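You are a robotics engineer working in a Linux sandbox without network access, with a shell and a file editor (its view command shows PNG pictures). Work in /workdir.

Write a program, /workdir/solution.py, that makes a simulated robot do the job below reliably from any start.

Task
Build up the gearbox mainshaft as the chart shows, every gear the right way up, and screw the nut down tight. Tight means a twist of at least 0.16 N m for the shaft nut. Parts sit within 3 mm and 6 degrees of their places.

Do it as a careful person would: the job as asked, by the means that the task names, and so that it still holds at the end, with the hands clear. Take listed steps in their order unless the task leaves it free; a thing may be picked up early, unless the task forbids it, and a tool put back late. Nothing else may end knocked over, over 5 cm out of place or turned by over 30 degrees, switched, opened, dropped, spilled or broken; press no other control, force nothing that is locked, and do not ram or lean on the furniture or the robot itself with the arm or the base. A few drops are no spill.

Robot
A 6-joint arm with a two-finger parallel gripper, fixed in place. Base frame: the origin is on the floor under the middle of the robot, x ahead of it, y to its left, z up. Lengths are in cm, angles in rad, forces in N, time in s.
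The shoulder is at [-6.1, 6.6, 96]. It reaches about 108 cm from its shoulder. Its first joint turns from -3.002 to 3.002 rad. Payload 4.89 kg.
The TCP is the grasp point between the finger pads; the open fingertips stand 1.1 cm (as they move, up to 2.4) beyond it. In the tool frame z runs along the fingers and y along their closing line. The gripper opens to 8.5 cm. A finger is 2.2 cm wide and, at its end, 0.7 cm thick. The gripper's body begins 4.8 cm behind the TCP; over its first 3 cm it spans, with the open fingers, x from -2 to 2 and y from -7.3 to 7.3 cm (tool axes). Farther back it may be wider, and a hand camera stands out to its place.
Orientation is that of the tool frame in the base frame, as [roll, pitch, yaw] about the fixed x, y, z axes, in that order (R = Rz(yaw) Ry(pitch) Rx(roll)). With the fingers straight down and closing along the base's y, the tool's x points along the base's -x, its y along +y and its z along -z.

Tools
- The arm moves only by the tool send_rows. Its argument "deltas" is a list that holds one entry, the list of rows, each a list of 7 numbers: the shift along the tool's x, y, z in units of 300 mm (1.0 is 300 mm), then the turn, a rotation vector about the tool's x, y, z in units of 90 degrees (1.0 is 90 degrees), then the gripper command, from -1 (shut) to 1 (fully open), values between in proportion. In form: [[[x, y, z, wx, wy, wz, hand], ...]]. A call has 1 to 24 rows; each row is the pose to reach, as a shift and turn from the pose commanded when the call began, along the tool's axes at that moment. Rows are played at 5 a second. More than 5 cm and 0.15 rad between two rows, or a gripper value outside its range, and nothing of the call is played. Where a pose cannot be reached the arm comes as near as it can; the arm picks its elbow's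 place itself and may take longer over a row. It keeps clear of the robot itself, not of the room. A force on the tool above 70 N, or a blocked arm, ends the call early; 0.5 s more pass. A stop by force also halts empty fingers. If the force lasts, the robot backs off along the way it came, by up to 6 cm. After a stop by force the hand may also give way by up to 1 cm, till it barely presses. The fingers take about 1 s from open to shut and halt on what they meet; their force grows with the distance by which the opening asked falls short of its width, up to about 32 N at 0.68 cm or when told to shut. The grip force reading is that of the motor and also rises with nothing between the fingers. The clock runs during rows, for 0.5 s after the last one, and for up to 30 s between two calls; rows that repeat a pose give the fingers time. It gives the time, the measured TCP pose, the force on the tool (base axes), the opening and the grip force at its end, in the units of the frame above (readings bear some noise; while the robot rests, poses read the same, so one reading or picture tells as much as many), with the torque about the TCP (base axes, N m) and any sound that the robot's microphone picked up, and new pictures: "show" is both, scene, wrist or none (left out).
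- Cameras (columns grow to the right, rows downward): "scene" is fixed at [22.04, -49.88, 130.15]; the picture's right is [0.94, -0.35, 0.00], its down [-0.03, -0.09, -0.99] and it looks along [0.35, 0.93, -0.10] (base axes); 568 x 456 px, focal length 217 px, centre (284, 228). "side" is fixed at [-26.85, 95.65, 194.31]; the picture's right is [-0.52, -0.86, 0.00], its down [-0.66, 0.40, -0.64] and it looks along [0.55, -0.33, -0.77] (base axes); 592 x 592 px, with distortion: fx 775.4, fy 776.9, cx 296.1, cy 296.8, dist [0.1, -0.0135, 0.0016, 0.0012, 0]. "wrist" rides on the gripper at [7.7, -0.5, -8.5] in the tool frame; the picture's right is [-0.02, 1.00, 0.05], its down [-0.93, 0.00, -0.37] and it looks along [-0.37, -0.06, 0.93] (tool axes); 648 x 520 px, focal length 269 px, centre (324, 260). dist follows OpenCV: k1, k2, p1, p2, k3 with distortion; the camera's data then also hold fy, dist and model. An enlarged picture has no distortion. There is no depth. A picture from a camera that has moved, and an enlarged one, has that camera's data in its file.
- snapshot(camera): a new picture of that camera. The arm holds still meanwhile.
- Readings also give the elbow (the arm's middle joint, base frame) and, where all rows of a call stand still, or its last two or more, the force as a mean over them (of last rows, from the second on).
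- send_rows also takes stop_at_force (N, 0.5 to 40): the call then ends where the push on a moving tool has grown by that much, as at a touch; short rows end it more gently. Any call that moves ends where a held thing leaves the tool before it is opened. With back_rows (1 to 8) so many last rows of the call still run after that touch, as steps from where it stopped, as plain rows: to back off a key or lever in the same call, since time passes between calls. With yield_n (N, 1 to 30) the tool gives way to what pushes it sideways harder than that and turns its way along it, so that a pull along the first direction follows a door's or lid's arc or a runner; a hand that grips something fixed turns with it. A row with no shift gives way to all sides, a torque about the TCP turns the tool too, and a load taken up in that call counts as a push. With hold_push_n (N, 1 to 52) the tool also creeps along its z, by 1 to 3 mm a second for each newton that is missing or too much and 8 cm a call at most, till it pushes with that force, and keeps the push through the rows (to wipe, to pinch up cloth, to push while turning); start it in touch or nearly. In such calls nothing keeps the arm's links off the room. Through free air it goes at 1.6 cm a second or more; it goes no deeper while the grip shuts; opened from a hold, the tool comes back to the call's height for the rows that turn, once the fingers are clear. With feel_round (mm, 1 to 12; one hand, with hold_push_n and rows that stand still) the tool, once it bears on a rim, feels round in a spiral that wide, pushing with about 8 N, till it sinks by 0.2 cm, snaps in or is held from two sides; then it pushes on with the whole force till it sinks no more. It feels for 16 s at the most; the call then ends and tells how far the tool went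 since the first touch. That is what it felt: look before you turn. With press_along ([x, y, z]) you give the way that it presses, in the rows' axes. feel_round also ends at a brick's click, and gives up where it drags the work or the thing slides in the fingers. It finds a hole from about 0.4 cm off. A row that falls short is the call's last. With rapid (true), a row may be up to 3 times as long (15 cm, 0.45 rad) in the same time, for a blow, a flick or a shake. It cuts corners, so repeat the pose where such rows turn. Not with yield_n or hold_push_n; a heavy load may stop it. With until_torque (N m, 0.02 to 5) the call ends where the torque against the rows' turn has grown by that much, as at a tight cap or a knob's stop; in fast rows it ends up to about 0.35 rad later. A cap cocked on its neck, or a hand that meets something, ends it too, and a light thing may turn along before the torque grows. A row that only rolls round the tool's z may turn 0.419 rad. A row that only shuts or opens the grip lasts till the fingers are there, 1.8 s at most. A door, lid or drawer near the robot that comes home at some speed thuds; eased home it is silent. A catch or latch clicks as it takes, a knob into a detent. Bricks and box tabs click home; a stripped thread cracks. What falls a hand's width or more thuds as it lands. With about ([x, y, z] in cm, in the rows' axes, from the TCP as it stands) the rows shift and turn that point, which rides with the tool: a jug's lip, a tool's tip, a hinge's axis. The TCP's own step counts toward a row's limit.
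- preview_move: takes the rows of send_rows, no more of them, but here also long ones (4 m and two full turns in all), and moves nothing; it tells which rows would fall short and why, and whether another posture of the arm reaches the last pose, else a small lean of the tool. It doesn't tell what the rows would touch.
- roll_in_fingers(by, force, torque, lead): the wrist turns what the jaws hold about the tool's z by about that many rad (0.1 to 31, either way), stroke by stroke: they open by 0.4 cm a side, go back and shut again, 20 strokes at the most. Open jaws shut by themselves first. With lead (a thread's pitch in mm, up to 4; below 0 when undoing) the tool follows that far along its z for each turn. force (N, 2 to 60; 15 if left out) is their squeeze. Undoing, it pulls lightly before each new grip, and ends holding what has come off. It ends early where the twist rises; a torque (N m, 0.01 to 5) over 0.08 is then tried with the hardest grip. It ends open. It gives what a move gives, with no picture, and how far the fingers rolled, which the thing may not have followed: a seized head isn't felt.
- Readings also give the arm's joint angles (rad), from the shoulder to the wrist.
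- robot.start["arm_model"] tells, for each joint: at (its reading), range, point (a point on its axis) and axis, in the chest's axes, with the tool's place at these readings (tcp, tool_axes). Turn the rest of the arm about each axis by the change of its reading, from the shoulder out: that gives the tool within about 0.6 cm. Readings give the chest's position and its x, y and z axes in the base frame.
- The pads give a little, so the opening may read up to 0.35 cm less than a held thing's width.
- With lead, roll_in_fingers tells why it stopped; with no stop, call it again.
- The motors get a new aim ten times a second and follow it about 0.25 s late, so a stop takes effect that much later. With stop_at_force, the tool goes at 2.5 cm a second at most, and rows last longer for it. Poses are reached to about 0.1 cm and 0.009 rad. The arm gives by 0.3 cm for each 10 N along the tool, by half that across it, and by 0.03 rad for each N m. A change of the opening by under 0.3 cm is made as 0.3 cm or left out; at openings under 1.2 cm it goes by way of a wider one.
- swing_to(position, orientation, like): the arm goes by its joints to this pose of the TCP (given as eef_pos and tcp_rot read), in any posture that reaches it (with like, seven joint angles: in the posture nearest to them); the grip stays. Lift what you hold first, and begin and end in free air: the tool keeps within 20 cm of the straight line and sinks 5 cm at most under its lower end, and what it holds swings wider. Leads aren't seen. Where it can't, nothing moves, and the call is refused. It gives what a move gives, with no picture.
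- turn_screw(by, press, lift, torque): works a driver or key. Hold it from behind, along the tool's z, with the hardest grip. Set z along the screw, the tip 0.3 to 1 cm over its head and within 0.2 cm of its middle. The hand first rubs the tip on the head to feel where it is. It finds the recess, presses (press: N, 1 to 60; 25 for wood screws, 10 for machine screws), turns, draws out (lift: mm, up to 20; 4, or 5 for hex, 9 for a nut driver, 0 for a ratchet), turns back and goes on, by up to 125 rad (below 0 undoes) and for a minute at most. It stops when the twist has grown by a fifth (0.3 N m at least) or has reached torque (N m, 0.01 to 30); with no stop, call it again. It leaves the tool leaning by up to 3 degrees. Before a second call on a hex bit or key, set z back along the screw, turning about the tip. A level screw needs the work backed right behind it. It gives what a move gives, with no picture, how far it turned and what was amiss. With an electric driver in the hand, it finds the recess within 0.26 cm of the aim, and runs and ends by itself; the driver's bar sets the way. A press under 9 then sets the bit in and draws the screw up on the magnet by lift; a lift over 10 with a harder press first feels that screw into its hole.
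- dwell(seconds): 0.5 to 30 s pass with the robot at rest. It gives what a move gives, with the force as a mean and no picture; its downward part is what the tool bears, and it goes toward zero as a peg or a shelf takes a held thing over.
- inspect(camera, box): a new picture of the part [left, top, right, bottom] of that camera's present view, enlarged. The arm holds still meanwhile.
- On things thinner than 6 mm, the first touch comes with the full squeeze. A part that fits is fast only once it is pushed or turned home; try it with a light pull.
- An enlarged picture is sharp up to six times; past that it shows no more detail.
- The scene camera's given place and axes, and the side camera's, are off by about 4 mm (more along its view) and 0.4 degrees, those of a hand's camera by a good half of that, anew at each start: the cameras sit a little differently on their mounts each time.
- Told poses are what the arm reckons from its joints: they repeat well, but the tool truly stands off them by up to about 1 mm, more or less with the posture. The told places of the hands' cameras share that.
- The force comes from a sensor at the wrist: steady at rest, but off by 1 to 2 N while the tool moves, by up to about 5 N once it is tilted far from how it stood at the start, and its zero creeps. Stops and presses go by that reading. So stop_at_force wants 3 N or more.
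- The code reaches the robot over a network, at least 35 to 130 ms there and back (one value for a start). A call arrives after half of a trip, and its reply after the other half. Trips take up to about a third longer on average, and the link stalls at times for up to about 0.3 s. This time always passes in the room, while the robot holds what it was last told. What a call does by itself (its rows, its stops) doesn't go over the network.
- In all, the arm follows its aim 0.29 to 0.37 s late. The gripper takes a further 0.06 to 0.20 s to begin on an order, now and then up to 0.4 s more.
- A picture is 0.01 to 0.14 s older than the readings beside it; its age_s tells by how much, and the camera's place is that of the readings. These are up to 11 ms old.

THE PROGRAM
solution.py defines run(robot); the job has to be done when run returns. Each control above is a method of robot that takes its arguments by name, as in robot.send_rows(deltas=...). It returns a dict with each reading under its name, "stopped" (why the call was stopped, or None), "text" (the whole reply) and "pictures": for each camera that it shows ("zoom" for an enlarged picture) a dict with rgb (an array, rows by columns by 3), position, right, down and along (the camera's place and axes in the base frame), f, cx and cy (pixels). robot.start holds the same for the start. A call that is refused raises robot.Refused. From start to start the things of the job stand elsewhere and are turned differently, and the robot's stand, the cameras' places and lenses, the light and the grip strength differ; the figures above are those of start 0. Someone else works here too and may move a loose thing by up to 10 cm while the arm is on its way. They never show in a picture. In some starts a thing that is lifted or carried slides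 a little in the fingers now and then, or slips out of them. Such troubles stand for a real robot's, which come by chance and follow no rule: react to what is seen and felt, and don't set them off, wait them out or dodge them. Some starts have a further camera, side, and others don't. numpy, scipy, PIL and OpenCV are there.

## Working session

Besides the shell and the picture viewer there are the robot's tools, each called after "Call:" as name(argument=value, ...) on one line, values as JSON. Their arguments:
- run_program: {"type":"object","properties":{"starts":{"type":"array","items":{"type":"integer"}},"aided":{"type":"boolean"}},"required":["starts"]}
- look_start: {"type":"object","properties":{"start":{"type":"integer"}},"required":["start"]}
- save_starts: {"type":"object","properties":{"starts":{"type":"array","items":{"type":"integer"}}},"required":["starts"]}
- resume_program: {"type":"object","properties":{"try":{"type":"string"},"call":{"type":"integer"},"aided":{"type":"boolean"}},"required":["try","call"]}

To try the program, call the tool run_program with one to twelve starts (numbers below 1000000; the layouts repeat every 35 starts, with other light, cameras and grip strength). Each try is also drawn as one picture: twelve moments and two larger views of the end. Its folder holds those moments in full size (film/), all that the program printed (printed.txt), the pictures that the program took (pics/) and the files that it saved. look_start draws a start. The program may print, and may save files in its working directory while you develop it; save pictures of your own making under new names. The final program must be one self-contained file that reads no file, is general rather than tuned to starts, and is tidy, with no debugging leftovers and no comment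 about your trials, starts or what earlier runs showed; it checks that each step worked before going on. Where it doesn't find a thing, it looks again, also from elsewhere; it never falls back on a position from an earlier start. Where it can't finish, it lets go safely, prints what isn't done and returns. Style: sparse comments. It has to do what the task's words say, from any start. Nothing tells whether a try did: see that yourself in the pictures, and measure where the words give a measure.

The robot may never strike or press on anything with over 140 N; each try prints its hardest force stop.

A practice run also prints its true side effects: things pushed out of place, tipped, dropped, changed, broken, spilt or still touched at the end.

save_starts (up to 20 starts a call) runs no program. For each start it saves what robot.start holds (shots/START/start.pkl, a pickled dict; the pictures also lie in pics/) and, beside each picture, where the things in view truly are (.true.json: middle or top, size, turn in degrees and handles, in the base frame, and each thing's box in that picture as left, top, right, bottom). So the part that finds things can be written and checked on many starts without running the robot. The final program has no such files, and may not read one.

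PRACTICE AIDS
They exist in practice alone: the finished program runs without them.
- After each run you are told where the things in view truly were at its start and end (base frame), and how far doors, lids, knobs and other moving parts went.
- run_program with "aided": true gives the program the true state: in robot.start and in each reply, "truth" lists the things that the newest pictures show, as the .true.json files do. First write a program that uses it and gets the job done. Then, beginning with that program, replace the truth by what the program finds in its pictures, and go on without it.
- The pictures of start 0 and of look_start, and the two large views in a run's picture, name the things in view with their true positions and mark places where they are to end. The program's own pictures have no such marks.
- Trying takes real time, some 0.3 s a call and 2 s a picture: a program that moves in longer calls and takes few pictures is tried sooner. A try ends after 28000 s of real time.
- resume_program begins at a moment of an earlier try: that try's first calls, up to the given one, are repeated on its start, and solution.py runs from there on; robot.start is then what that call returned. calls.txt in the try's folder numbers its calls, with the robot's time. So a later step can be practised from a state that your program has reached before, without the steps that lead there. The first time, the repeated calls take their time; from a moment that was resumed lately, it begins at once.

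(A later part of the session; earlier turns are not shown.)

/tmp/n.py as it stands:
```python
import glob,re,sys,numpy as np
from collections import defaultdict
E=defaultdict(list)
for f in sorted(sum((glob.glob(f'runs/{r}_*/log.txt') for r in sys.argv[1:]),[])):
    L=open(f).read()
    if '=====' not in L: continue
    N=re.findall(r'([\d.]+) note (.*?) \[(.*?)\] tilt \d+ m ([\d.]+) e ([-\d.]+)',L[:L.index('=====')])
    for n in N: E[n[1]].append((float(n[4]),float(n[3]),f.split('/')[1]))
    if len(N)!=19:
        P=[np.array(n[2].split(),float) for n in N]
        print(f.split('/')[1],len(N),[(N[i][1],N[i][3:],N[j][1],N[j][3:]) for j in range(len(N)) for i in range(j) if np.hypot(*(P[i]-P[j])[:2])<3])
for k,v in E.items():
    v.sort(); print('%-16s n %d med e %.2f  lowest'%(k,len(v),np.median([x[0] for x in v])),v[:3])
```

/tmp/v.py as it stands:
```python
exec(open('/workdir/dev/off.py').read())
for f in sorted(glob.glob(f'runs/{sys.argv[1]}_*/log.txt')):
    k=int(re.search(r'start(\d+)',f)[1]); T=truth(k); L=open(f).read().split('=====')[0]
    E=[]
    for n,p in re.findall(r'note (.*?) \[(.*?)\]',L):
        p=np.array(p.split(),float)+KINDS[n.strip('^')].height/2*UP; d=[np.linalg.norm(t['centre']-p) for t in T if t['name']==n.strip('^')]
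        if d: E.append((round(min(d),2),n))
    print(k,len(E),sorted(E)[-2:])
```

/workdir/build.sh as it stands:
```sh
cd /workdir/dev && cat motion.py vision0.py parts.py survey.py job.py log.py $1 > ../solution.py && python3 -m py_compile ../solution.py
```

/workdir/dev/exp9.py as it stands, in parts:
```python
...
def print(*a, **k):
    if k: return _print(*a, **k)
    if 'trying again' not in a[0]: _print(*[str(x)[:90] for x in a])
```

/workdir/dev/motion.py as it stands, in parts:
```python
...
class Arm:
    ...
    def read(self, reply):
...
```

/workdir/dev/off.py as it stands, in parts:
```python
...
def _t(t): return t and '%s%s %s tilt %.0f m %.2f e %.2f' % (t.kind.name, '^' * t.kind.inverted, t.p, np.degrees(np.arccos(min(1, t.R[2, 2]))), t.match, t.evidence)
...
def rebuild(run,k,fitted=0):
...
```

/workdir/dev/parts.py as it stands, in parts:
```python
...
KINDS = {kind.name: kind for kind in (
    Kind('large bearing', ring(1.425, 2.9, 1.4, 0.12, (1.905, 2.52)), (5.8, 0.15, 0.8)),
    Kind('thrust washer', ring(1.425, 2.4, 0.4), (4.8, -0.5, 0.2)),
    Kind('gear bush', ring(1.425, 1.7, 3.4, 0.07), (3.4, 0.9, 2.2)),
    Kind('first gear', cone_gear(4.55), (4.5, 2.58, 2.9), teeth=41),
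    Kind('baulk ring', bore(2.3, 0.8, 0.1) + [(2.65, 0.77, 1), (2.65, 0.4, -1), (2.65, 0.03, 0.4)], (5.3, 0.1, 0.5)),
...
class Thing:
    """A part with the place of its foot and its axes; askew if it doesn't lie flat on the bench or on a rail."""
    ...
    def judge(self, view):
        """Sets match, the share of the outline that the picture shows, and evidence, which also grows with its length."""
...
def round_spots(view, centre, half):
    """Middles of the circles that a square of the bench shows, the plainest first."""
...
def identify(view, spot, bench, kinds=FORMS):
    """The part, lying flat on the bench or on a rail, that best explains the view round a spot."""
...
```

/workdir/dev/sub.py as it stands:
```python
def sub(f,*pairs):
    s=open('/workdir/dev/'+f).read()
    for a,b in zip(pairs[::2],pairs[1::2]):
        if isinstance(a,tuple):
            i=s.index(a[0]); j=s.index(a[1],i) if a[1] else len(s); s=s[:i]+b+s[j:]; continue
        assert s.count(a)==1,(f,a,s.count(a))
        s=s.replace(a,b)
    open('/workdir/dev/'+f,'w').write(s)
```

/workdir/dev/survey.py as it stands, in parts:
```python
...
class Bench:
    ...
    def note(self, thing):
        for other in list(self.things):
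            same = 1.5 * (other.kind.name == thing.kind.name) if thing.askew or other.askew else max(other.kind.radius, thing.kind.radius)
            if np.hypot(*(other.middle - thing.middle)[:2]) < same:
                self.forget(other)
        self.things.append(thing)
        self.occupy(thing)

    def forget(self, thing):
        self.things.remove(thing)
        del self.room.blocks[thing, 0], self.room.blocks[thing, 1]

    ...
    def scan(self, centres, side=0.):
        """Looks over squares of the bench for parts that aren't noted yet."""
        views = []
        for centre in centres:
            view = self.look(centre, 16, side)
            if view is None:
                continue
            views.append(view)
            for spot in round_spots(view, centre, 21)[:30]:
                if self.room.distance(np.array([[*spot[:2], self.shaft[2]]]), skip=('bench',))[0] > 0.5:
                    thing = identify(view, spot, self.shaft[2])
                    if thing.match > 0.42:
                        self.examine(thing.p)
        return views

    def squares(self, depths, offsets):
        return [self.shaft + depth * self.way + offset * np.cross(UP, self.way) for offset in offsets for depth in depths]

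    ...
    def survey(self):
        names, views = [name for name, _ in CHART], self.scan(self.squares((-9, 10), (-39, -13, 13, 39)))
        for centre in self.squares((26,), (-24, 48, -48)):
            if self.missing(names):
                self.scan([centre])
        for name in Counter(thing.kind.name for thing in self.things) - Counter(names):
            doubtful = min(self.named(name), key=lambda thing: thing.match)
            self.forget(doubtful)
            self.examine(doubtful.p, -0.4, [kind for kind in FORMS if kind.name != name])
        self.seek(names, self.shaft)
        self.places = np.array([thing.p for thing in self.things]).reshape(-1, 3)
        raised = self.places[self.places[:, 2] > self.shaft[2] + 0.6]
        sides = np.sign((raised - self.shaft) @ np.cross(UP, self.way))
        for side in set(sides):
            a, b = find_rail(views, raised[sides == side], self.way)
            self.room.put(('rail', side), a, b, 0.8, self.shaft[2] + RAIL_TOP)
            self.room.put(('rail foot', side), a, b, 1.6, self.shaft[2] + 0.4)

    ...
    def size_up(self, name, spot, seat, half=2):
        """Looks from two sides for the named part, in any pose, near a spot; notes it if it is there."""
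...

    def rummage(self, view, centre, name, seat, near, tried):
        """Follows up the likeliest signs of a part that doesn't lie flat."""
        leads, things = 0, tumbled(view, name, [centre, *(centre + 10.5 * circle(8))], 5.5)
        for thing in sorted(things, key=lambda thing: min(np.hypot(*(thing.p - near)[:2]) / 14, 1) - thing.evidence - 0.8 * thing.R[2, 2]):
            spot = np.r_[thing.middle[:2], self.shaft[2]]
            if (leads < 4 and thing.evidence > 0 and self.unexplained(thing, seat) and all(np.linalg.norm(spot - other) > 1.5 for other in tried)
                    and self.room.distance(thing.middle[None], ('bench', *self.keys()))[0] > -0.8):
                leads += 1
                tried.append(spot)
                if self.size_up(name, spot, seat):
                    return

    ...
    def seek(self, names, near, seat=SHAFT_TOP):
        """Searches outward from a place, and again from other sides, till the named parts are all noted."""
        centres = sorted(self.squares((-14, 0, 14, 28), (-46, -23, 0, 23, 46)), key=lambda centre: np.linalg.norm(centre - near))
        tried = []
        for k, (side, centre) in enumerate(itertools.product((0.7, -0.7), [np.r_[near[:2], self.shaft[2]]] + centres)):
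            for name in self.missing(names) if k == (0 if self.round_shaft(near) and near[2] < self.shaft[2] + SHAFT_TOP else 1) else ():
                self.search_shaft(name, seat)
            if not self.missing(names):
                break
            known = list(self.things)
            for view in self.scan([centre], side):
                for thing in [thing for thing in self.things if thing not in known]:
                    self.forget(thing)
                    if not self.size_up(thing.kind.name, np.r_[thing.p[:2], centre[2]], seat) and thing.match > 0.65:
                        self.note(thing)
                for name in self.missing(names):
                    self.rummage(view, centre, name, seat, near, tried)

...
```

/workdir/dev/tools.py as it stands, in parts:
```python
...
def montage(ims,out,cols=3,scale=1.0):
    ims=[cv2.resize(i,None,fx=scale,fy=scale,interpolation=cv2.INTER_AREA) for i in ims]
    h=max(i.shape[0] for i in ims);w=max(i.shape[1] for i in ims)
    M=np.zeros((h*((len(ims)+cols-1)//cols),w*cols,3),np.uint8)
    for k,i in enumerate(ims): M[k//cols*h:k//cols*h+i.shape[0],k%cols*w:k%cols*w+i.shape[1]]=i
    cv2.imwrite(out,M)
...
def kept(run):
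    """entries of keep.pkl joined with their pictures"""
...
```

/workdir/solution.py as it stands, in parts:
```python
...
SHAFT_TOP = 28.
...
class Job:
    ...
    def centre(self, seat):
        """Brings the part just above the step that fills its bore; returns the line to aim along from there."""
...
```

View /tmp/m.png

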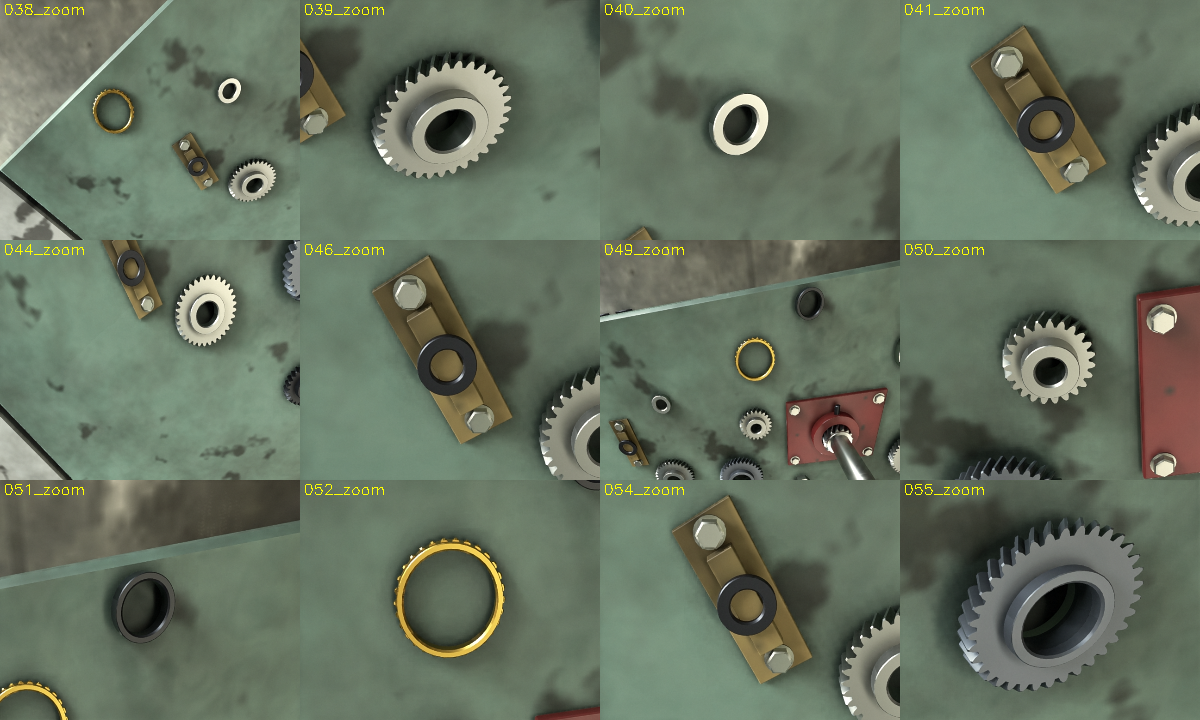

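```bash
cd /workdir && cat > /tmp/b.py <<'E'
exec(open('/workdir/dev/off.py').read())
j=rebuild('034',94); b=j.bench; v=V('runs/034_start94/pics/038_zoom.png',b.mount); c=b.squares((-9,),(-39,))[0]
for s in round_spots(v,c,21)[:8]: print(s,_t(identify(v,s,c[2])), '|', _t(identify(v,s,c[2],[KINDS['baulk ring']])))
print(_t(Thing(KINDS['baulk ring'],np.array([48.11,18.95,74.69])).judge(v)))
E
python3 /tmp/b.py
```

```text
[55.33 41.78 76.5 ] third gear [55.18 41.68 74.7 ] tilt 0 m 0.71 e 1.86 | baulk ring [56.12 42.64 74.7 ] tilt 0 m 0.17 e -0.53
[43.45 33.08 76.5 ] narrow spacer [43.54 33.41 74.69] tilt 0 m 0.62 e 0.88 | baulk ring [43.1  33.84 74.7 ] tilt 0 m 0.05 e -0.88
[48.01 19.1  76.5 ] baulk ring [48.08 18.8  74.7 ] tilt 0 m 0.41 e 0.19 | baulk ring [48.08 18.8  74.7 ] tilt 0 m 0.41 e 0.19
[53.53 32.   76.5 ] lock washer [53.71 32.14 75.89] tilt 2 m 0.61 e 0.78 | baulk ring [53.48 31.83 74.7 ] tilt 0 m 0.08 e -0.78
[50.59 29.06 76.5 ] shaft nut [50.83 29.28 74.7 ] tilt 0 m 0.30 e -0.12 | baulk ring [51.4  29.33 74.7 ] tilt 0 m 0.07 e -0.82
[55.75 34.16 76.5 ] shaft nut [55.99 34.41 74.7 ] tilt 0 m 0.24 e -0.28 | baulk ring [55.68 35.05 74.7 ] tilt 0 m 0.08 e -0.80
[51.97 30.26 76.5 ] shaft nut [52.14 30.68 74.7 ] tilt 0 m 0.21 e -0.36 | baulk ring [52.66 30.73 74.7 ] tilt 0 m 0.09 e -0.77
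[63.19  6.68 76.5 ] lock washer [64.16  6.05 74.7 ] tilt 0 m 0.15 e -0.62 | baulk ring [63.56  6.6  74.7 ] tilt 0 m 0.02 e -0.98
baulk ring [48.11 18.95 74.69] tilt 0 m 0.45 e 0.28
```

```bash
cd /workdir && cat > /tmp/e.py <<'E'
exec(open('dev/sub.py').read())
sub('survey.py',
"if thing.match > 0.42:","if thing.match > 0.33:",
"""            for view in self.scan([centre], side):
                for thing in [thing for thing in self.things if thing not in known]:
                    self.forget(thing)
                    if not self.size_up(thing.kind.name, np.r_[thing.p[:2], centre[2]], seat) and thing.match > 0.65:
                        self.note(thing)
""","""            for view in self.scan([centre], side):
                self.confirm([thing for thing in self.things if thing not in known], seat)
""",
"    def rummage(", '''    def confirm(self, things, seat=SHAFT_TOP):
        """Checks noted parts from two sides, since one view leaves their height and tilt in doubt."""
        for thing in things:
            if thing in self.things:
                self.forget(thing)
                if not self.size_up(thing.kind.name, np.r_[thing.p[:2], self.shaft[2]], seat) and thing.match > 0.65:
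                    self.note(thing)

    def rummage(''',
"        self.seek(names, self.shaft)\n","""        self.confirm([thing for thing in self.things if thing.kind.height < 0.5 and thing.p[2] < self.shaft[2] + 0.6])
        self.seek(names, self.shaft)
""")
E
python3 /tmp/e.py && sh build.sh && cp solution.py dev/solution_035.py; rm -rf runs/034*/pics
```

```text
(no output)
```

Call:
run_program(starts=[102,103,104,105,106,107,108,109,110,111,112,113])

```text
start 102: the program ran to its end; ended at 1356 s after 597 calls; force stops 0; side effects: none; picture: runs/035_start102/film.png
truly, at the start (base frame, cm): large bearing middle [65.2, -36.7, 73.8], turned 62.0 degrees; thrust washer middle [81.9, -19.3, 74.5], turned -143.0 degrees; gear bush middle [36.0, -57.9, 74.8], turned 132.0 degrees; first gear middle [37.8, -46.9, 74.8], turned 122.0 degrees; baulk ring middle [19.9, -65.1, 73.5], turned 140.0 degrees; synchro hub middle [69.0, -52.0, 74.0], turned -116.0 degrees; baulk ring middle [90.9, -40.2, 73.5], turned 99.0 degrees; gear bush middle [56.1, -31.5, 74.8], turned -45.0 degrees; second gear middle [93.5, -22.5, 74.8], turned -147.0 degrees; thrust washer middle [85.9, -24.5, 74.5], turned -144.0 degrees; third gear middle [47.7, -52.8, 74.2], turned -121.0 degrees; wide spacer middle [53.1, -61.6, 73.9], turned 97.0 degrees; fourth gear middle [63.2, -27.7, 74.2], turned -143.0 degrees; blue shim middle [90.3, -30.5, 74.5], turned -144.0 degrees; small bearing middle [48.2, -36.4, 73.7], turned -138.0 degrees; narrow spacer middle [75.4, -28.1, 73.6], turned 97.0 degrees
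truly, at the end (base frame, cm): large bearing middle [58.1, -48.4, 78.2], turned -3.0 degrees; first gear middle [58.1, -48.4, 81.0], turned 165.0 degrees; synchro hub middle [58.2, -48.4, 83.3], turned 98.0 degrees; second gear middle [58.2, -48.4, 85.6], turned 140.0 degrees; third gear middle [58.2, -48.4, 88.8], turned 157.0 degrees; fourth gear middle [58.1, -48.4, 92.6], turned -159.0 degrees; small bearing middle [58.2, -48.4, 94.7], turned -137.0 degrees; fifth gear middle [58.2, -48.4, 97.4], turned 180.0 degrees; lock washer middle [58.2, -48.5, 98.7], turned -137.0 degrees; shaft nut middle [58.2, -48.4, 99.7], turned -144.0 degrees
first gear: it is not in the fingers; trying again
shaft nut: it is not in the fingers; trying again
The mainshaft is built up and its nut is tight.

start 103: the program ran to its end; ended at 1283 s after 525 calls; force stops 0; side effects: none; picture: runs/035_start103/film.png
truly, at the start (base frame, cm): large bearing middle [48.5, 46.5, 73.7], turned 62.0 degrees; thrust washer middle [-9.5, 73.4, 74.4], turned -31.0 degrees; gear bush middle [16.9, 54.4, 74.7], turned 61.0 degrees; first gear middle [57.2, 66.9, 74.7], turned -40.0 degrees; baulk ring middle [17.1, 71.4, 73.4], turned 70.0 degrees; synchro hub middle [31.8, 46.8, 73.9], turned -24.0 degrees; baulk ring middle [-13.2, 84.3, 73.4], turned 145.0 degrees; gear bush middle [-0.1, 63.5, 74.7], turned 147.0 degrees; second gear middle [46.9, 63.4, 74.7], turned -37.0 degrees; thrust washer middle [-6.4, 79.5, 74.4], turned -36.0 degrees; third gear middle [22.4, 50.2, 74.1], turned -14.0 degrees; wide spacer middle [38.0, 38.6, 73.8], turned -94.0 degrees; fourth gear middle [14.2, 62.6, 74.1], turned 67.0 degrees; blue shim middle [-1.5, 86.6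, 74.4], turned -31.0 degrees; small bearing middle [6.2, 81.4, 73.6], turned 44.0 degrees; narrow spacer middle [32.7, 75.4, 73.5], turned -54.0 degrees
truly, at the end (base frame, cm): large bearing middle [27.4, 63.9, 78.1], turned 66.0 degrees; thrust washer middle [27.5, 64.0, 87.4], turned -34.0 degrees; gear bush middle [27.5, 64.0, 80.9], turned -7.0 degrees; first gear middle [27.5, 64.0, 80.9], turned -32.0 degrees; baulk ring middle [27.4, 64.0, 82.2], turned 137.0 degrees; synchro hub middle [27.4, 63.9, 83.2], turned -18.0 degrees; baulk ring middle [27.5, 63.9, 84.2], turned 125.0 degrees; gear bush middle [27.4, 63.9, 85.5], turned 123.0 degrees; second gear middle [27.4, 63.9, 85.5], turned -31.0 degrees; thrust washer middle [27.4, 63.9, 79.0], turned -38.0 degrees; third gear middle [27.4, 63.9, 88.7], turned -10.0 degrees; wide spacer middle [27.5, 63.9, 90.6], turned -69.0 degrees; fourth gear middle [27.5, 63.9, 92.5], turned 84.0 degrees; blue shim middle [27.5, 63.9, 93.8], turned -56.0 degrees; small bearing middle [27.4, 63.9, 94.6], turned 23.0 degrees; narrow spacer middle [27.5, 63.9, 95.7], turned -139.0 degrees
The mainshaft is built up and its nut is tight.

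start 104: the program ran to its end; ended at 1367 s after 610 calls; force stops 0; side effects: none; picture: runs/035_start104/film.png
truly, at the start (base frame, cm): large bearing middle [26.8, 65.9, 74.4], turned -42.0 degrees; thrust washer middle [14.9, 85.3, 75.1], turned -58.0 degrees; gear bush middle [12.2, 92.4, 75.4], turned -27.0 degrees; first gear middle [42.4, 74.2, 75.4], turned -18.0 degrees; baulk ring middle [52.4, 28.3, 74.1], turned 106.0 degrees; synchro hub middle [60.6, 45.1, 74.6], turned 59.0 degrees; baulk ring middle [40.7, 41.0, 74.1], turned 51.0 degrees; gear bush middle [26.3, 55.2, 75.4], turned 6.0 degrees; second gear middle [50.5, 52.7, 75.4], turned -50.0 degrees; thrust washer middle [20.5, 88.7, 75.1], turned -57.0 degrees; third gear middle [34.4, 86.7, 74.8], turned -23.0 degrees; wide spacer middle [80.2, 59.6, 74.5], turned -7.0 degrees; fourth gear middle [64.1, 57.2, 74.8], turned -164.0 degrees; blue shim middle [28.5, 94.9, 75.1], turned -42.0 degrees; small bearing middle [43.1, 47.4, 74.3], turned 34.0 degrees; narrow spacer middle [26.0, 77.7, 74.2], turned -57.0 degrees
truly, at the end (base frame, cm): large bearing middle [44.9, 61.4, 78.8], turned -54.0 degrees; first gear middle [45.0, 61.4, 81.6], turned -19.0 degrees; synchro hub middle [44.9, 61.4, 83.9], turned 13.0 degrees; second gear middle [44.9, 61.4, 86.2], turned -126.0 degrees; third gear middle [44.9, 61.4, 89.4], turned 7.0 degrees; wide spacer middle [44.9, 61.4, 91.3], turned 9.0 degrees; fourth gear middle [44.9, 61.4, 93.2], turned 177.0 degrees; blue shim middle [44.9, 61.4, 94.5], turned -64.0 degrees; small bearing middle [44.9, 61.4, 95.3], turned 45.0 degrees; narrow spacer middle [44.9, 61.4, 96.4], turned -75.0 degrees; fifth gear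 middle [44.9, 61.4, 98.0], turned -60.0 degrees; lock washer middle [45.0, 61.4, 99.3], turned -34.0 degrees; shaft nut middle [44.9, 61.4, 100.3], turned -163.0 degrees
synchro hub: it is not in the fingers; trying again
fourth gear: it is not in the fingers; trying again
The mainshaft is built up and its nut is tight.

start 105: the program ran to its end; ended at 1296 s after 582 calls; force stops 0; side effects: none; picture: runs/035_start105/film.png
truly, at the start (base frame, cm): large bearing middle [56.7, 78.2, 74.5], turned 152.0 degrees; thrust washer middle [34.2, 77.3, 75.2], turned -57.0 degrees; gear bush middle [27.3, 81.5, 75.5], turned 81.0 degrees; first gear middle [72.9, 39.7, 75.5], turned 160.0 degrees; baulk ring middle [45.5, 73.6, 74.2], turned 172.0 degrees; synchro hub middle [47.6, 64.7, 74.7], turned 61.0 degrees; baulk ring middle [82.9, 14.7, 74.2], turned -127.0 degrees; gear bush middle [41.1, 53.7, 75.5], turned 118.0 degrees; second gear middle [61.9, 32.8, 75.5], turned -18.0 degrees; thrust washer middle [40.2, 80.7, 75.2], turned -58.0 degrees; third gear middle [89.0, 44.1, 74.9], turned -29.0 degrees; wide spacer middle [54.9, 48.6, 74.6], turned -105.0 degrees; fourth gear middle [61.0, 65.2, 74.9], turned 138.0 degrees; blue shim middle [46.6, 84.7, 75.2], turned -58.0 degrees; small bearing middle [71.3, 54.9, 74.4], turned 164.0 degrees; narrow spacer middle [37.9, 70.9, 74.3], turned -58.0 degrees
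truly, at the end (base frame, cm): large bearing middle [62.3, 51.5, 78.9], turned 177.0 degrees; thrust washer middle [62.4, 51.5, 88.2], turned -66.0 degrees; gear bush middle [62.3, 51.5, 86.3], turned 47.0 degrees; first gear middle [62.3, 51.5, 81.7], turned 138.0 degrees; baulk ring middle [62.3, 51.5, 82.9], turned -164.0 degrees; synchro hub middle [62.3, 51.5, 84.0], turned 47.0 degrees; gear bush middle [62.3, 51.5, 81.7], turned 100.0 degrees; second gear middle [62.3, 51.5, 86.3], turned -4.0 degrees; thrust washer middle [62.3, 51.5, 79.8], turned -63.0 degrees; third gear middle [62.3, 51.5, 89.5], turned -18.0 degrees; wide spacer middle [62.3, 51.5, 91.4], turned -107.0 degrees; fourth gear middle [62.3, 51.5, 93.3], turned -160.0 degrees; blue shim middle [62.3, 51.5, 94.6], turned -47.0 degrees; small bearing middle [62.3, 51.5, 95.4], turned 43.0 degrees; narrow spacer middle [62.3, 51.5, 96.5], turned -81.0 degrees; fifth gear middle [62.3, 51.5, 98.1], turned 85.0 degrees
first gear: it is not in the fingers; trying again
The mainshaft is built up and its nut is tight.

start 106: the program ran to its end; ended at 1213 s after 522 calls; force stops 0; side effects: none; picture: runs/035_start106/film.png
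truly, at the start (base frame, cm): large bearing middle [83.9, -15.6, 74.7], turned 95.0 degrees; thrust washer middle [41.6, 32.2, 75.4], turned -53.0 degrees; gear bush middle [48.3, 29.1, 75.7], turned -139.0 degrees; first gear middle [55.5, 22.4, 75.7], turned -31.0 degrees; baulk ring middle [81.3, 21.0, 74.4], turned 114.0 degrees; synchro hub middle [90.8, 11.4, 74.9], turned 19.0 degrees; baulk ring middle [85.5, -26.1, 74.4], turned 64.0 degrees; gear bush middle [97.4, -6.4, 75.7], turned 145.0 degrees; second gear middle [77.3, -0.2, 75.7], turned 22.0 degrees; thrust washer middle [47.4, 36.6, 75.4], turned -46.0 degrees; third gear middle [64.3, 28.9, 75.1], turned -174.0 degrees; wide spacer middle [73.5, -12.2, 74.8], turned -7.0 degrees; fourth gear middle [62.6, -1.5, 75.1], turned -57.0 degrees; blue shim middle [53.9, 41.6, 75.4], turned -53.0 degrees; small bearing middle [94.4, -24.9, 74.6], turned -147.0 degrees; narrow spacer middle [76.9, 30.0, 74.5], turned 137.0 degrees
truly, at the end (base frame, cm): large bearing middle [72.5, 9.9, 79.1], turned 135.0 degrees; thrust washer middle [72.5, 9.9, 88.4], turned -88.0 degrees; gear bush middle [72.5, 9.9, 86.5], turned -162.0 degrees; first gear middle [72.5, 10.0, 81.9], turned -43.0 degrees; baulk ring middle [72.5, 9.9, 83.1], turned 127.0 degrees; synchro hub middle [72.5, 9.9, 84.2], turned -45.0 degrees; baulk ring middle [72.5, 9.9, 85.2], turned 46.0 degrees; gear bush middle [72.5, 10.0, 81.9], turned 154.0 degrees; second gear middle [72.5, 9.9, 86.5], turned -96.0 degrees; thrust washer middle [72.5, 9.9, 80.0], turned -62.0 degrees; third gear middle [72.5, 9.9, 89.7], turned 169.0 degrees; wide spacer middle [72.5, 9.9, 91.6], turned 11.0 degrees; fourth gear middle [72.5, 9.9,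 93.5], turned -44.0 degrees; blue shim middle [72.5, 9.9, 94.8], turned -91.0 degrees; small bearing middle [72.5, 9.9, 95.6], turned -127.0 degrees; narrow spacer middle [72.5, 9.9, 96.7], turned 122.0 degrees
The mainshaft is built up and its nut is tight.

start 107: the program ran to its end; ended at 1285 s after 553 calls; force stops 0; side effects: none; picture: runs/035_start107/film.png
truly, at the start (base frame, cm): large bearing middle [89.8, 44.4, 74.2], turned -162.0 degrees; thrust washer middle [34.7, 76.8, 74.9], turned -60.0 degrees; gear bush middle [65.8, 64.7, 75.2], turned 25.0 degrees; first gear middle [71.8, 24.9, 75.2], turned -47.0 degrees; baulk ring middle [64.9, 19.0, 73.9], turned 175.0 degrees; synchro hub middle [56.4, 63.5, 74.4], turned -81.0 degrees; baulk ring middle [48.0, 93.9, 73.9], turned -160.0 degrees; gear bush middle [33.7, 91.7, 75.2], turned 141.0 degrees; second gear middle [68.4, 35.1, 75.2], turned 148.0 degrees; thrust washer middle [40.3, 79.9, 74.9], turned -60.0 degrees; third gear middle [46.9, 74.0, 74.6], turned -74.0 degrees; wide spacer middle [60.7, 25.6, 74.3], turned -135.0 degrees; fourth gear middle [41.2, 63.0, 74.6], turned -117.0 degrees; blue shim middle [46.0, 83.1, 74.9], turned -51.0 degrees; small bearing middle [78.8, 46.5, 74.1], turned -60.0 degrees; narrow spacer middle [51.1, 49.0, 74.0], turned 33.0 degrees
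truly, at the end (base frame, cm): large bearing middle [62.6, 50.8, 78.6], turned -150.0 degrees; thrust washer middle [62.6, 50.7, 87.9], turned -57.0 degrees; gear bush middle [62.7, 50.8, 81.4], turned 25.0 degrees; first gear middle [62.7, 50.8, 81.4], turned -25.0 degrees; baulk ring middle [62.7, 50.8, 82.7], turned -166.0 degrees; synchro hub middle [62.6, 50.8, 83.7], turned -91.0 degrees; baulk ring middle [62.6, 50.8, 84.7], turned -173.0 degrees; gear bush middle [62.6, 50.8, 86.0], turned 108.0 degrees; second gear middle [62.6, 50.8, 86.0], turned 160.0 degrees; thrust washer middle [62.6, 50.8, 79.5], turned -65.0 degrees; third gear middle [62.6, 50.8, 89.2], turned -72.0 degrees; wide spacer middle [62.6, 50.8, 91.1], turned -116.0 degrees; fourth gear middle [62.6, 50.8, 93.0], turned -136.0 degrees; blue shim middle [62.6, 50.8, 94.3], turned -48.0 degrees; small bearing middle [62.6, 50.8, 95.1], turned -59.0 degrees; narrow spacer middle [62.6, 50.8, 96.2], turned 29.0 degrees
The mainshaft is built up and its nut is tight.

start 108: the program ran to its end; ended at 1343 s after 575 calls; force stops 0; side effects: none; picture: runs/035_start108/film.png
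truly, at the start (base frame, cm): large bearing middle [13.5, 69.4, 74.4], turned -44.0 degrees; thrust washer middle [5.3, 82.7, 75.1], turned -47.0 degrees; gear bush middle [56.2, 46.1, 75.4], turned 117.0 degrees; first gear middle [25.3, 61.4, 75.4], turned 178.0 degrees; baulk ring middle [35.2, 78.3, 74.1], turned -147.0 degrees; synchro hub middle [47.9, 31.2, 74.6], turned -18.0 degrees; baulk ring middle [52.2, 38.4, 74.1], turned 75.0 degrees; gear bush middle [28.6, 88.7, 75.4], turned -152.0 degrees; second gear middle [44.0, 50.3, 75.4], turned 177.0 degrees; thrust washer middle [11.7, 88.5, 75.1], turned -50.0 degrees; third gear middle [21.9, 75.3, 74.8], turned -23.0 degrees; wide spacer middle [62.5, 57.2, 74.5], turned -4.0 degrees; fourth gear middle [50.6, 57.7, 74.8], turned -30.0 degrees; blue shim middle [18.8, 94.3, 75.1], turned -66.0 degrees; small bearing middle [34.7, 42.4, 74.3], turned 51.0 degrees; narrow spacer middle [55.0, 21.0, 74.2], turned 1.0 degrees
truly, at the end (base frame, cm): large bearing middle [37.9, 63.1, 78.8], turned -64.0 degrees; first gear middle [37.9, 63.2, 81.6], turned 170.0 degrees; synchro hub middle [38.0, 63.1, 83.9], turned 12.0 degrees; baulk ring middle [37.9, 63.2, 84.9], turned 114.0 degrees; second gear middle [37.9, 63.2, 86.2], turned 163.0 degrees; third gear middle [38.0, 63.1, 89.4], turned -40.0 degrees; wide spacer middle [38.0, 63.1, 91.3], turned 12.0 degrees; fourth gear middle [37.9, 63.1, 93.2], turned -75.0 degrees; blue shim middle [38.0, 63.1, 94.5], turned -81.0 degrees; small bearing middle [38.0, 63.1, 95.3], turned 88.0 degrees; narrow spacer middle [38.0, 63.1, 96.4], turned 45.0 degrees; fifth gear middle [37.9, 63.1, 98.0], turned -155.0 degrees; lock washer middle [37.9, 63.1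, 99.3], turned -31.0 degrees; shaft nut middle [38.0, 63.1, 100.3], turned -38.0 degrees
small bearing: it is not in the fingers; trying again
The mainshaft is built up and its nut is tight.

start 109: the program ran to its end; ended at 1291 s after 580 calls; force stops 0; side effects: none; picture: runs/035_start109/film.png
truly, at the start (base frame, cm): large bearing middle [62.0, 44.3, 75.4], turned 38.0 degrees; thrust washer middle [12.3, 81.7, 76.1], turned -44.0 degrees; gear bush middle [59.8, 65.0, 76.4], turned 24.0 degrees; first gear middle [46.3, 46.3, 76.4], turned -107.0 degrees; baulk ring middle [71.3, 25.4, 75.1], turned -67.0 degrees; synchro hub middle [57.4, 31.4, 75.6], turned 167.0 degrees; baulk ring middle [4.3, 86.0, 75.1], turned -153.0 degrees; gear bush middle [20.2, 97.4, 76.4], turned -109.0 degrees; second gear middle [76.3, 49.5, 76.4], turned 152.0 degrees; thrust washer middle [17.4, 87.2, 76.1], turned -43.0 degrees; third gear middle [36.7, 74.4, 75.8], turned -39.0 degrees; wide spacer middle [72.9, 64.6, 75.5], turned -172.0 degrees; fourth gear middle [25.4, 74.3, 75.8], turned 93.0 degrees; blue shim middle [22.1, 91.9, 76.1], turned -44.0 degrees; small bearing middle [35.5, 59.9, 75.3], turned -24.0 degrees; narrow spacer middle [78.6, 42.8, 75.2], turned -5.0 degrees
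truly, at the end (base frame, cm): large bearing middle [45.2, 63.3, 79.8], turned 58.0 degrees; first gear middle [45.2, 63.3, 82.6], turned -123.0 degrees; synchro hub middle [45.2, 63.3, 84.9], turned -164.0 degrees; second gear middle [45.1, 63.3, 87.2], turned -152.0 degrees; third gear middle [45.2, 63.3, 90.4], turned 41.0 degrees; fourth gear middle [45.2, 63.3, 94.2], turned 62.0 degrees; small bearing middle [45.2, 63.3, 96.3], turned -21.0 degrees; fifth gear middle [45.2, 63.3, 99.0], turned 177.0 degrees; lock washer middle [45.2, 63.3, 100.3], turned -35.0 degrees; shaft nut middle [45.2, 63.3, 101.3], turned -162.0 degrees
first gear: it is not in the fingers; trying again
shaft nut: it is not in the fingers; trying again
The mainshaft is built up and its nut is tight.

start 110: the program ran to its end; ended at 1216 s after 521 calls; force stops 0; side effects: none; picture: runs/035_start110/film.png
truly, at the start (base frame, cm): large bearing middle [55.6, 18.2, 74.6], turned 135.0 degrees; thrust washer middle [16.9, 83.7, 75.3], turned -51.0 degrees; gear bush middle [21.5, 98.4, 75.6], turned -79.0 degrees; first gear middle [39.5, 74.7, 75.6], turned 92.0 degrees; baulk ring middle [66.8, 42.2, 74.3], turned -99.0 degrees; synchro hub middle [64.1, 50.9, 74.8], turned -20.0 degrees; baulk ring middle [40.6, 52.4, 74.3], turned 49.0 degrees; gear bush middle [50.0, 45.2, 75.6], turned -174.0 degrees; second gear middle [70.8, 60.0, 75.6], turned -75.0 degrees; thrust washer middle [23.8, 88.8, 75.3], turned -57.0 degrees; third gear middle [59.1, 37.6, 75.0], turned -46.0 degrees; wide spacer middle [61.1, 57.9, 74.7], turned 31.0 degrees; fourth gear middle [28.3, 73.0, 75.0], turned 145.0 degrees; blue shim middle [28.6, 92.2, 75.3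], turned -71.0 degrees; small bearing middle [42.1, 40.7, 74.5], turned -43.0 degrees; narrow spacer middle [36.3, 89.3, 74.4], turned -75.0 degrees
truly, at the end (base frame, cm): large bearing middle [46.4, 59.9, 79.0], turned 175.0 degrees; thrust washer middle [46.4, 60.0, 88.3], turned -39.0 degrees; gear bush middle [46.4, 60.0, 86.4], turned -86.0 degrees; first gear middle [46.4, 60.0, 81.8], turned 82.0 degrees; baulk ring middle [46.4, 60.0, 85.1], turned -64.0 degrees; synchro hub middle [46.4, 60.0, 84.1], turned -6.0 degrees; baulk ring middle [46.4, 60.0, 83.1], turned 57.0 degrees; gear bush middle [46.4, 60.0, 81.8], turned -165.0 degrees; second gear middle [46.4, 60.0, 86.4], turned -64.0 degrees; thrust washer middle [46.4, 60.0, 79.9], turned -46.0 degrees; third gear middle [46.4, 60.0, 89.6], turned -24.0 degrees; wide spacer middle [46.4, 60.0, 91.5], turned 19.0 degrees; fourth gear middle [46.4, 60.0, 93.4], turned 127.0 degrees; blue shim middle [46.4, 60.0, 94.7], turned -86.0 degrees; small bearing middle [46.4, 59.9, 95.5], turned -33.0 degrees; narrow spacer middle [46.4, 60.0, 96.6], turned -65.0 degrees
The mainshaft is built up and its nut is tight.

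start 111: the program ran to its end; ended at 1415 s after 653 calls; force stops 0; side effects: none; picture: runs/035_start111/film.png
truly, at the start (base frame, cm): large bearing middle [55.1, 36.3, 75.0], turned -79.0 degrees; thrust washer middle [49.8, 65.1, 75.7], turned -81.0 degrees; gear bush middle [55.5, 79.2, 76.0], turned -14.0 degrees; first gear middle [68.4, 45.6, 76.0], turned -28.0 degrees; baulk ring middle [69.9, 20.4, 74.7], turned -99.0 degrees; synchro hub middle [79.5, 31.3, 75.2], turned 91.0 degrees; baulk ring middle [55.9, 58.8, 74.7], turned -158.0 degrees; gear bush middle [75.3, 6.5, 76.0], turned 128.0 degrees; second gear middle [81.7, 3.4, 76.0], turned -23.0 degrees; thrust washer middle [57.9, 66.9, 75.7], turned -87.0 degrees; third gear middle [57.7, 8.2, 75.4], turned -78.0 degrees; wide spacer middle [63.4, -0.7, 75.1], turned 28.0 degrees; fourth gear middle [50.8, 74.3, 75.4], turned 2.0 degrees; blue shim middle [65.1, 67.5, 75.7], turned -81.0 degrees; small bearing middle [68.9, 55.7, 74.9], turned -64.0 degrees; narrow spacer middle [61.9, -11.9, 74.8], turned 87.0 degrees
truly, at the end (base frame, cm): large bearing middle [66.3, 30.7, 79.4], turned -112.0 degrees; first gear middle [66.3, 30.7, 82.2], turned -38.0 degrees; synchro hub middle [66.3, 30.7, 84.5], turned 23.0 degrees; second gear middle [66.3, 30.7, 86.8], turned 2.0 degrees; third gear middle [66.3, 30.8, 90.0], turned -56.0 degrees; wide spacer middle [66.3, 30.7, 91.9], turned 69.0 degrees; fourth gear middle [66.3, 30.7, 93.8], turned -33.0 degrees; small bearing middle [66.3, 30.8, 95.9], turned -35.0 degrees; narrow spacer middle [66.3, 30.7, 97.0], turned 128.0 degrees; fifth gear middle [66.3, 30.7, 98.6], turned 21.0 degrees; lock washer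 middle [66.3, 30.7, 99.9], turned -64.0 degrees; shaft nut middle [66.3, 30.7, 101.0], turned 106.0 degrees
large bearing: it is not in the fingers; trying again
gear bush: it is not in the fingers; trying again
small bearing: it is not in the fingers; trying again
The mainshaft is built up and its nut is tight.

start 112: the program ran to its end; ended at 1772 s after 798 calls; force stops 0; side effects: none; picture: runs/035_start112/film.png
truly, at the start (base frame, cm): large bearing middle [49.4, 21.0, 74.5], turned 63.0 degrees; thrust washer middle [20.1, 78.9, 75.2], turned -61.0 degrees; gear bush middle [38.4, 37.7, 75.5], turned 12.0 degrees; first gear middle [51.1, 40.8, 75.5], turned -67.0 degrees; baulk ring middle [56.7, 4.4, 74.2], turned -71.0 degrees; synchro hub middle [76.0, 44.9, 74.7], turned -49.0 degrees; baulk ring middle [51.2, 64.2, 74.2], turned -114.0 degrees; gear bush middle [36.8, 94.2, 75.5], turned -41.0 degrees; second gear middle [38.1, 65.1, 75.5], turned -66.0 degrees; thrust washer middle [26.9, 83.0, 75.2], turned -64.0 degrees; third gear middle [58.0, 52.1, 74.9], turned 131.0 degrees; wide spacer middle [63.7, 32.3, 74.6], turned 83.0 degrees; fourth gear middle [28.7, 58.0, 74.9], turned -72.0 degrees; blue shim middle [32.2, 85.9, 75.2], turned -59.0 degrees; small bearing middle [42.8, 81.3, 74.4], turned 92.0 degrees; narrow spacer middle [35.9, 44.9, 74.3], turned 11.0 degrees
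truly, at the end (base frame, cm): first gear middle [46.9, 52.2, 81.7], turned -57.0 degrees; synchro hub middle [46.9, 52.2, 84.0], turned -29.0 degrees; second gear middle [46.9, 52.2, 86.3], turned -88.0 degrees; third gear middle [46.9, 52.2, 89.5], turned 139.0 degrees; fourth gear middle [46.9, 52.2, 93.3], turned -88.0 degrees; small bearing middle [46.9, 52.2, 95.4], turned 110.0 degrees; fifth gear middle [46.9, 52.2, 98.1], turned 102.0 degrees; lock washer middle [46.9, 52.2, 99.4], turned -42.0 degrees; shaft nut middle [46.9, 52.2, 100.4], turned 130.0 degrees
synchro hub: it is not in the fingers; trying again
second gear: it has shifted too far in the fingers; trying again
third gear: it is not in the fingers; trying again
third gear: it is not in the fingers; trying again
wide spacer: it is not in the fingers; trying again
shaft nut: it is not in the fingers; trying again
The mainshaft is built up and its nut is tight.

start 113: the program ran to its end; ended at 1494 s after 683 calls; force stops 0; side effects: none; picture: runs/035_start113/film.png
truly, at the start (base frame, cm): large bearing middle [66.8, 44.3, 75.3], turned -105.0 degrees; thrust washer middle [5.9, 77.6, 76.0], turned -43.0 degrees; gear bush middle [16.6, 71.2, 76.3], turned -122.0 degrees; first gear middle [46.7, 49.0, 76.3], turned -147.0 degrees; baulk ring middle [50.7, 35.3, 75.0], turned 72.0 degrees; synchro hub middle [57.2, 43.0, 75.5], turned -139.0 degrees; baulk ring middle [34.4, 85.2, 75.0], turned -145.0 degrees; gear bush middle [53.6, 61.6, 76.3], turned -133.0 degrees; second gear middle [28.9, 66.8, 76.3], turned -9.0 degrees; thrust washer middle [12.3, 84.1, 76.0], turned -43.0 degrees; third gear middle [31.3, 49.7, 75.7], turned 32.0 degrees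; wide spacer middle [74.0, 29.0, 75.4], turned -172.0 degrees; fourth gear middle [18.4, 61.3, 75.7], turned -115.0 degrees; blue shim middle [16.5, 88.9, 76.0], turned -43.0 degrees; small bearing middle [47.0, 68.8, 75.2], turned 82.0 degrees; narrow spacer middle [34.2, 77.0, 75.1], turned 59.0 degrees
truly, at the end (base frame, cm): large bearing middle [40.1, 60.7, 79.7], turned -95.0 degrees; first gear middle [40.1, 60.8, 82.5], turned -136.0 degrees; synchro hub middle [40.1, 60.8, 84.8], turned -118.0 degrees; second gear middle [40.1, 60.8, 87.1], turned 44.0 degrees; third gear middle [40.1, 60.8, 90.3], turned 32.0 degrees; fourth gear middle [40.1, 60.8, 94.1], turned -131.0 degrees; small bearing middle [40.1, 60.8, 96.2], turned -36.0 degrees; fifth gear middle [40.1, 60.8, 98.9], turned 33.0 degrees; lock washer middle [40.1, 60.8, 100.2], turned -32.0 degrees; shaft nut middle [40.1, 60.8, 101.3], turned 79.0 degrees
baulk ring: it is not in the fingers; trying again
wide spacer: it is not in the fingers; trying again
wide spacer: it is not in the fingers; trying again
small bearing: it is not in the fingers; trying again
shaft nut: it is not in the fingers; trying again
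shaft nut: it is not in the fingers; trying again
The mainshaft is built up and its nut is tight.
```

```bash
cd /workdir; python3 dev/drops.py 035; python3 /tmp/n.py 035 | grep ^035 | cut -c1-200; python3 /tmp/v.py 035 | sed 's/np.float64//g'; grep -l "hardest press\|leant\|would meet" runs/035*/log.txt runs/035*/printed.txt; grep -h SEATED runs/035*/log.txt | awk '$NF>0.3{print $NF}' | sort -n | head -10 | tr '\n' ' '; echo; grep -h "  look " runs/035*/log.txt | awk '{print $NF}' | sort -n | head -10 | tr '\n' ' '; echo; grep -h "fit_shaft" runs/035*/log.txt | awk '{print $NF}' | tr '\n' ' '; grep -h "find_rails" runs/035*/log.txt | awk '{print $1}' | tr '\n' ' '
cat > /tmp/s.py <<'E'
exec(open('/workdir/dev/off.py').read())
ims=[]
for r,n in (('033_start99','fourth gear'),('033_start97','fourth gear'),('033_start91','third gear'),('033_start97','first gear'),('035_start102','first gear'),('035_start104','fourth gear'),('035_start105','first gear'),('035_start109','first gear'),('035_start112','second gear'),('035_start112','third gear'),('035_start112','fifth gear'),('035_start112','shaft nut')):
    e=[e for e in kept('runs/'+r) if e['tag']=='seat' and e['data'][0]==n][-1]
    ims.append(cv2.putText(cv2.imread(e['file']),r[9:]+' '+n,(5,30),0,1,(0,255,255),2))
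montage(ims,'/tmp/m.png',4,.46)
E
python3 /tmp/s.py && echo ok
```

```text
102 [19 parts 0 drops] firgea6.2 ls. | synhub9.3 gLs. | shanut26.9 gLslsrrr.
103 [19 parts 0 drops] shanut26.9 rrr.
104 [19 parts 2 drops] synhub9.3 !..s. | baurin10.8 ... | fougea18.4 !..s. | shanut26.9 rrr.
105 [19 parts 1 drops] firgea6.2 !..s. | smabea21.0 gLs. | shanut26.9 rrr.
106 [19 parts 0 drops] shanut26.9 rrr.
107 [19 parts 0 drops] shanut26.9 gLsrrr.
108 [19 parts 1 drops] smabea21.0 !..s. | shanut26.9 gLsrrr.
109 [19 parts 0 drops] firgea6.2 ls. | shanut26.9 gLslsrrr.
110 [19 parts 0 drops] shanut26.9 rrr.
111 [19 parts 2 drops] larbea4.4 ls. | geabus6.2 !..s. | smabea21.0 !..s. | shanut26.9 gLsrrr.
112 [19 parts 4 drops] synhub9.3 !..s. | baurin10.8 gLs. | secgea10.8 TLs. | thigea14.6 !..sls. | widspa16.8 !..s15. | shanut26.9 gLs2!srrr.
113 [19 parts 6 drops] baurin10.8 !..s. | widspa16.8 !..s!..s. | smabea21.0 !..s. | shanut26.9 !s!srrr.
035_start111 20 [('second gear', ('0.56', '1.09'), 'first gear', ('0.90', '2.95'))]
102 16 [((0.13), 'second gear'), ((0.14), 'wide spacer')]
103 16 [((0.16), 'narrow spacer'), ((0.22), 'blue shim')]
104 16 [((0.12), 'synchro hub'), ((0.13), 'fourth gear')]
105 16 [((0.18), 'narrow spacer'), ((0.19), 'first gear')]
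106 16 [((0.11), 'thrust washer'), ((0.12), 'large bearing')]
107 16 [((0.09), 'baulk ring'), ((0.14), 'large bearing')]
108 16 [((0.11), 'third gear'), ((0.13), 'narrow spacer')]
109 16 [((0.12), 'baulk ring'), ((0.13), 'thrust washer')]
110 16 [((0.08), 'blue shim'), ((0.08), 'second gear')]
111 17 [((0.17), 'wide spacer'), ((43.61), 'second gear')]
112 16 [((0.11), 'thrust washer'), ((0.11), 'thrust washer')]
113 16 [((0.1), 'wide spacer'), ((0.12), 'large bearing')]
0.43 0.50 0.73 0.74 0.74 0.74 0.75 0.75 0.76 0.76 
0.70 0.70 0.71 0.75 0.75 0.75 0.75 0.75 0.76 0.77 
0.61 0.61 0.66 0.63 0.64 0.55 0.67 0.61 0.67 0.64 0.56 0.59 128.1 140.3 137.2 121.4 122.2 138.2 140.8 128.0 127.7 150.3 119.3 126.5 ok
```

View /tmp/m.png

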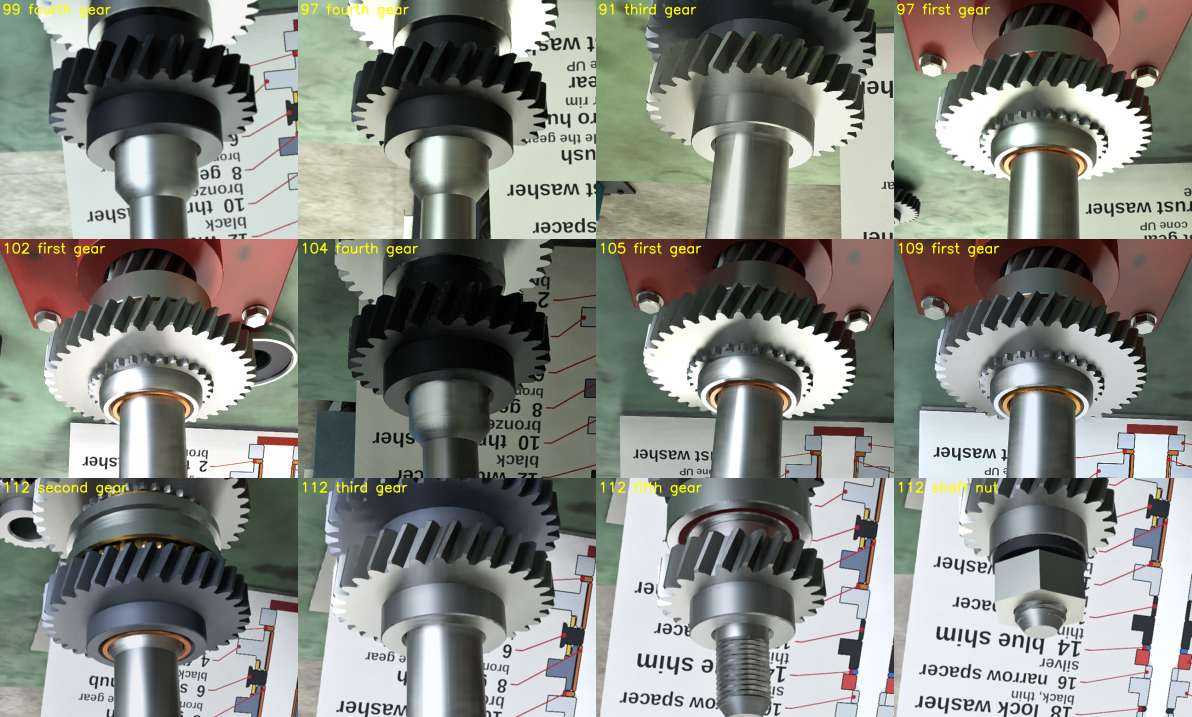

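```bash
cd /workdir && awk '/===== baulk ring 10.8/{f=1} /===== gear bush 10.8/{f=0} f' runs/035_start104/log.txt | cut -c1-150 | tail -n 12; awk '/===== second gear/{f=1} /===== thrust washer 14/{f=0} f' runs/035_start112/log.txt | cut -c1-150 | head -n 16; grep "note second\|note first" runs/035_start111/log.txt | head -3
```

```text
 547.7    sank z 12.26 off [0.13 0.01] | F [-0.1  0.8 -1.8] T [0.04, -0.11, -0.1] w 5.28 g 34.8
 547.7   in hand [ 0.02 -0.01  0.  ] tilt -0.3 m 0.84  
 551.0     probe +1.00 at +0.972 [-2.68 -0.7  -0.15]
 553.5     probe -0.93 at -0.843 [ 0.37  0.74 -0.34]
 554.9     probe -1.03 at -0.839 [ 2.99  1.61 -0.47]
 554.9   felt 0.067 play 0.906 of 0.900
 558.7    sank z 11.67 off [ 0.07 -0.04] | F [-0.4  0.8 -1.2] T [-0.01, -0.11, -0.15] w 5.28 g 35.3
 562.3    STOP z 11.15 off [0.1  0.04] | F [-0.4  1.  -0.4] T [0.0, -0.2, -0.16] w 5.28 g 34.8 stopped in row 10: the force on the tool changed by as 
 567.5   SEATED [0.   0.03 0.04] m 0.50 
 570.1   SEATED [ 0.01  0.   -0.01] m 0.43 
 570.1 ===== baulk ring 10.8
 572.5   SEATED [0.   0.08 0.03] m 0.83 
 650.4 ===== second gear 10.8
 650.4   grasp lean 44 low 0.60 turn 14 free 1.37 world 44 roll 0 direct
 654.5   look [-0.01  0.03 -0.  ] m 0.77 
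 658.4    down [ 0.16 -0.07 -0.03] | F [-2.3 -4.8  1.7] T [0.27, -0.12, 0.04] w 8.51 g 0.1
 660.2    shut | F [-2.6 -4.8  2.2] T [0.2, -0.03, 0.08] w 7.84 g 30.8
 661.7    lifted | F [-2.  -4.6 -3.7] T [0.28, -0.09, 0.03] w 7.84 g 30.5
 666.2   in hand [-0.33 -0.   -0.11] tilt 0.9 m 0.76  SLID
 675.6    sank z 15.06 off [0.1 0. ] | F [-1.6 -5.1 -3.8] T [0.37, 0.0, 0.32] w 7.8 g 30.3
 675.6   in hand [-0.07  0.02 -0.14] tilt -2.4 m 0.76  SLID
 675.6 SETBACK it has shifted too far in the fingers
 675.6 ===== second gear 10.8
 684.2   grasp lean 44 low 0.60 turn 0 free 1.37 world 44 roll 0 direct
 684.2   lay down at [70.92 46.17 73.74] False free 1.50
 690.1   in hand [ 0.03 -0.02  0.02] tilt 0.9 m 0.78  
 696.7    STOP z 0.12 off [-0.09  0.11] | F [-0.8 -4.4 -0.8] T [0.35, -0.05, 0.3] w 7.8 g 30.2 stopped in row 10: the force on the tool changed by as 
 707.1 size_up [70.92 46.17 73.74] second gear [70.63 46.14 73.77] tilt 1 m 0.65 e 1.60
  69.8 note second gear [81.56  3.35 74.25] tilt 0 m 0.69 e 1.75
 113.4 note second gear [68.12 44.84 74.25] tilt 0 m 0.56 e 1.09
 113.4 note first gear [68.4  45.56 74.24] tilt 0 m 0.90 e 2.95
```

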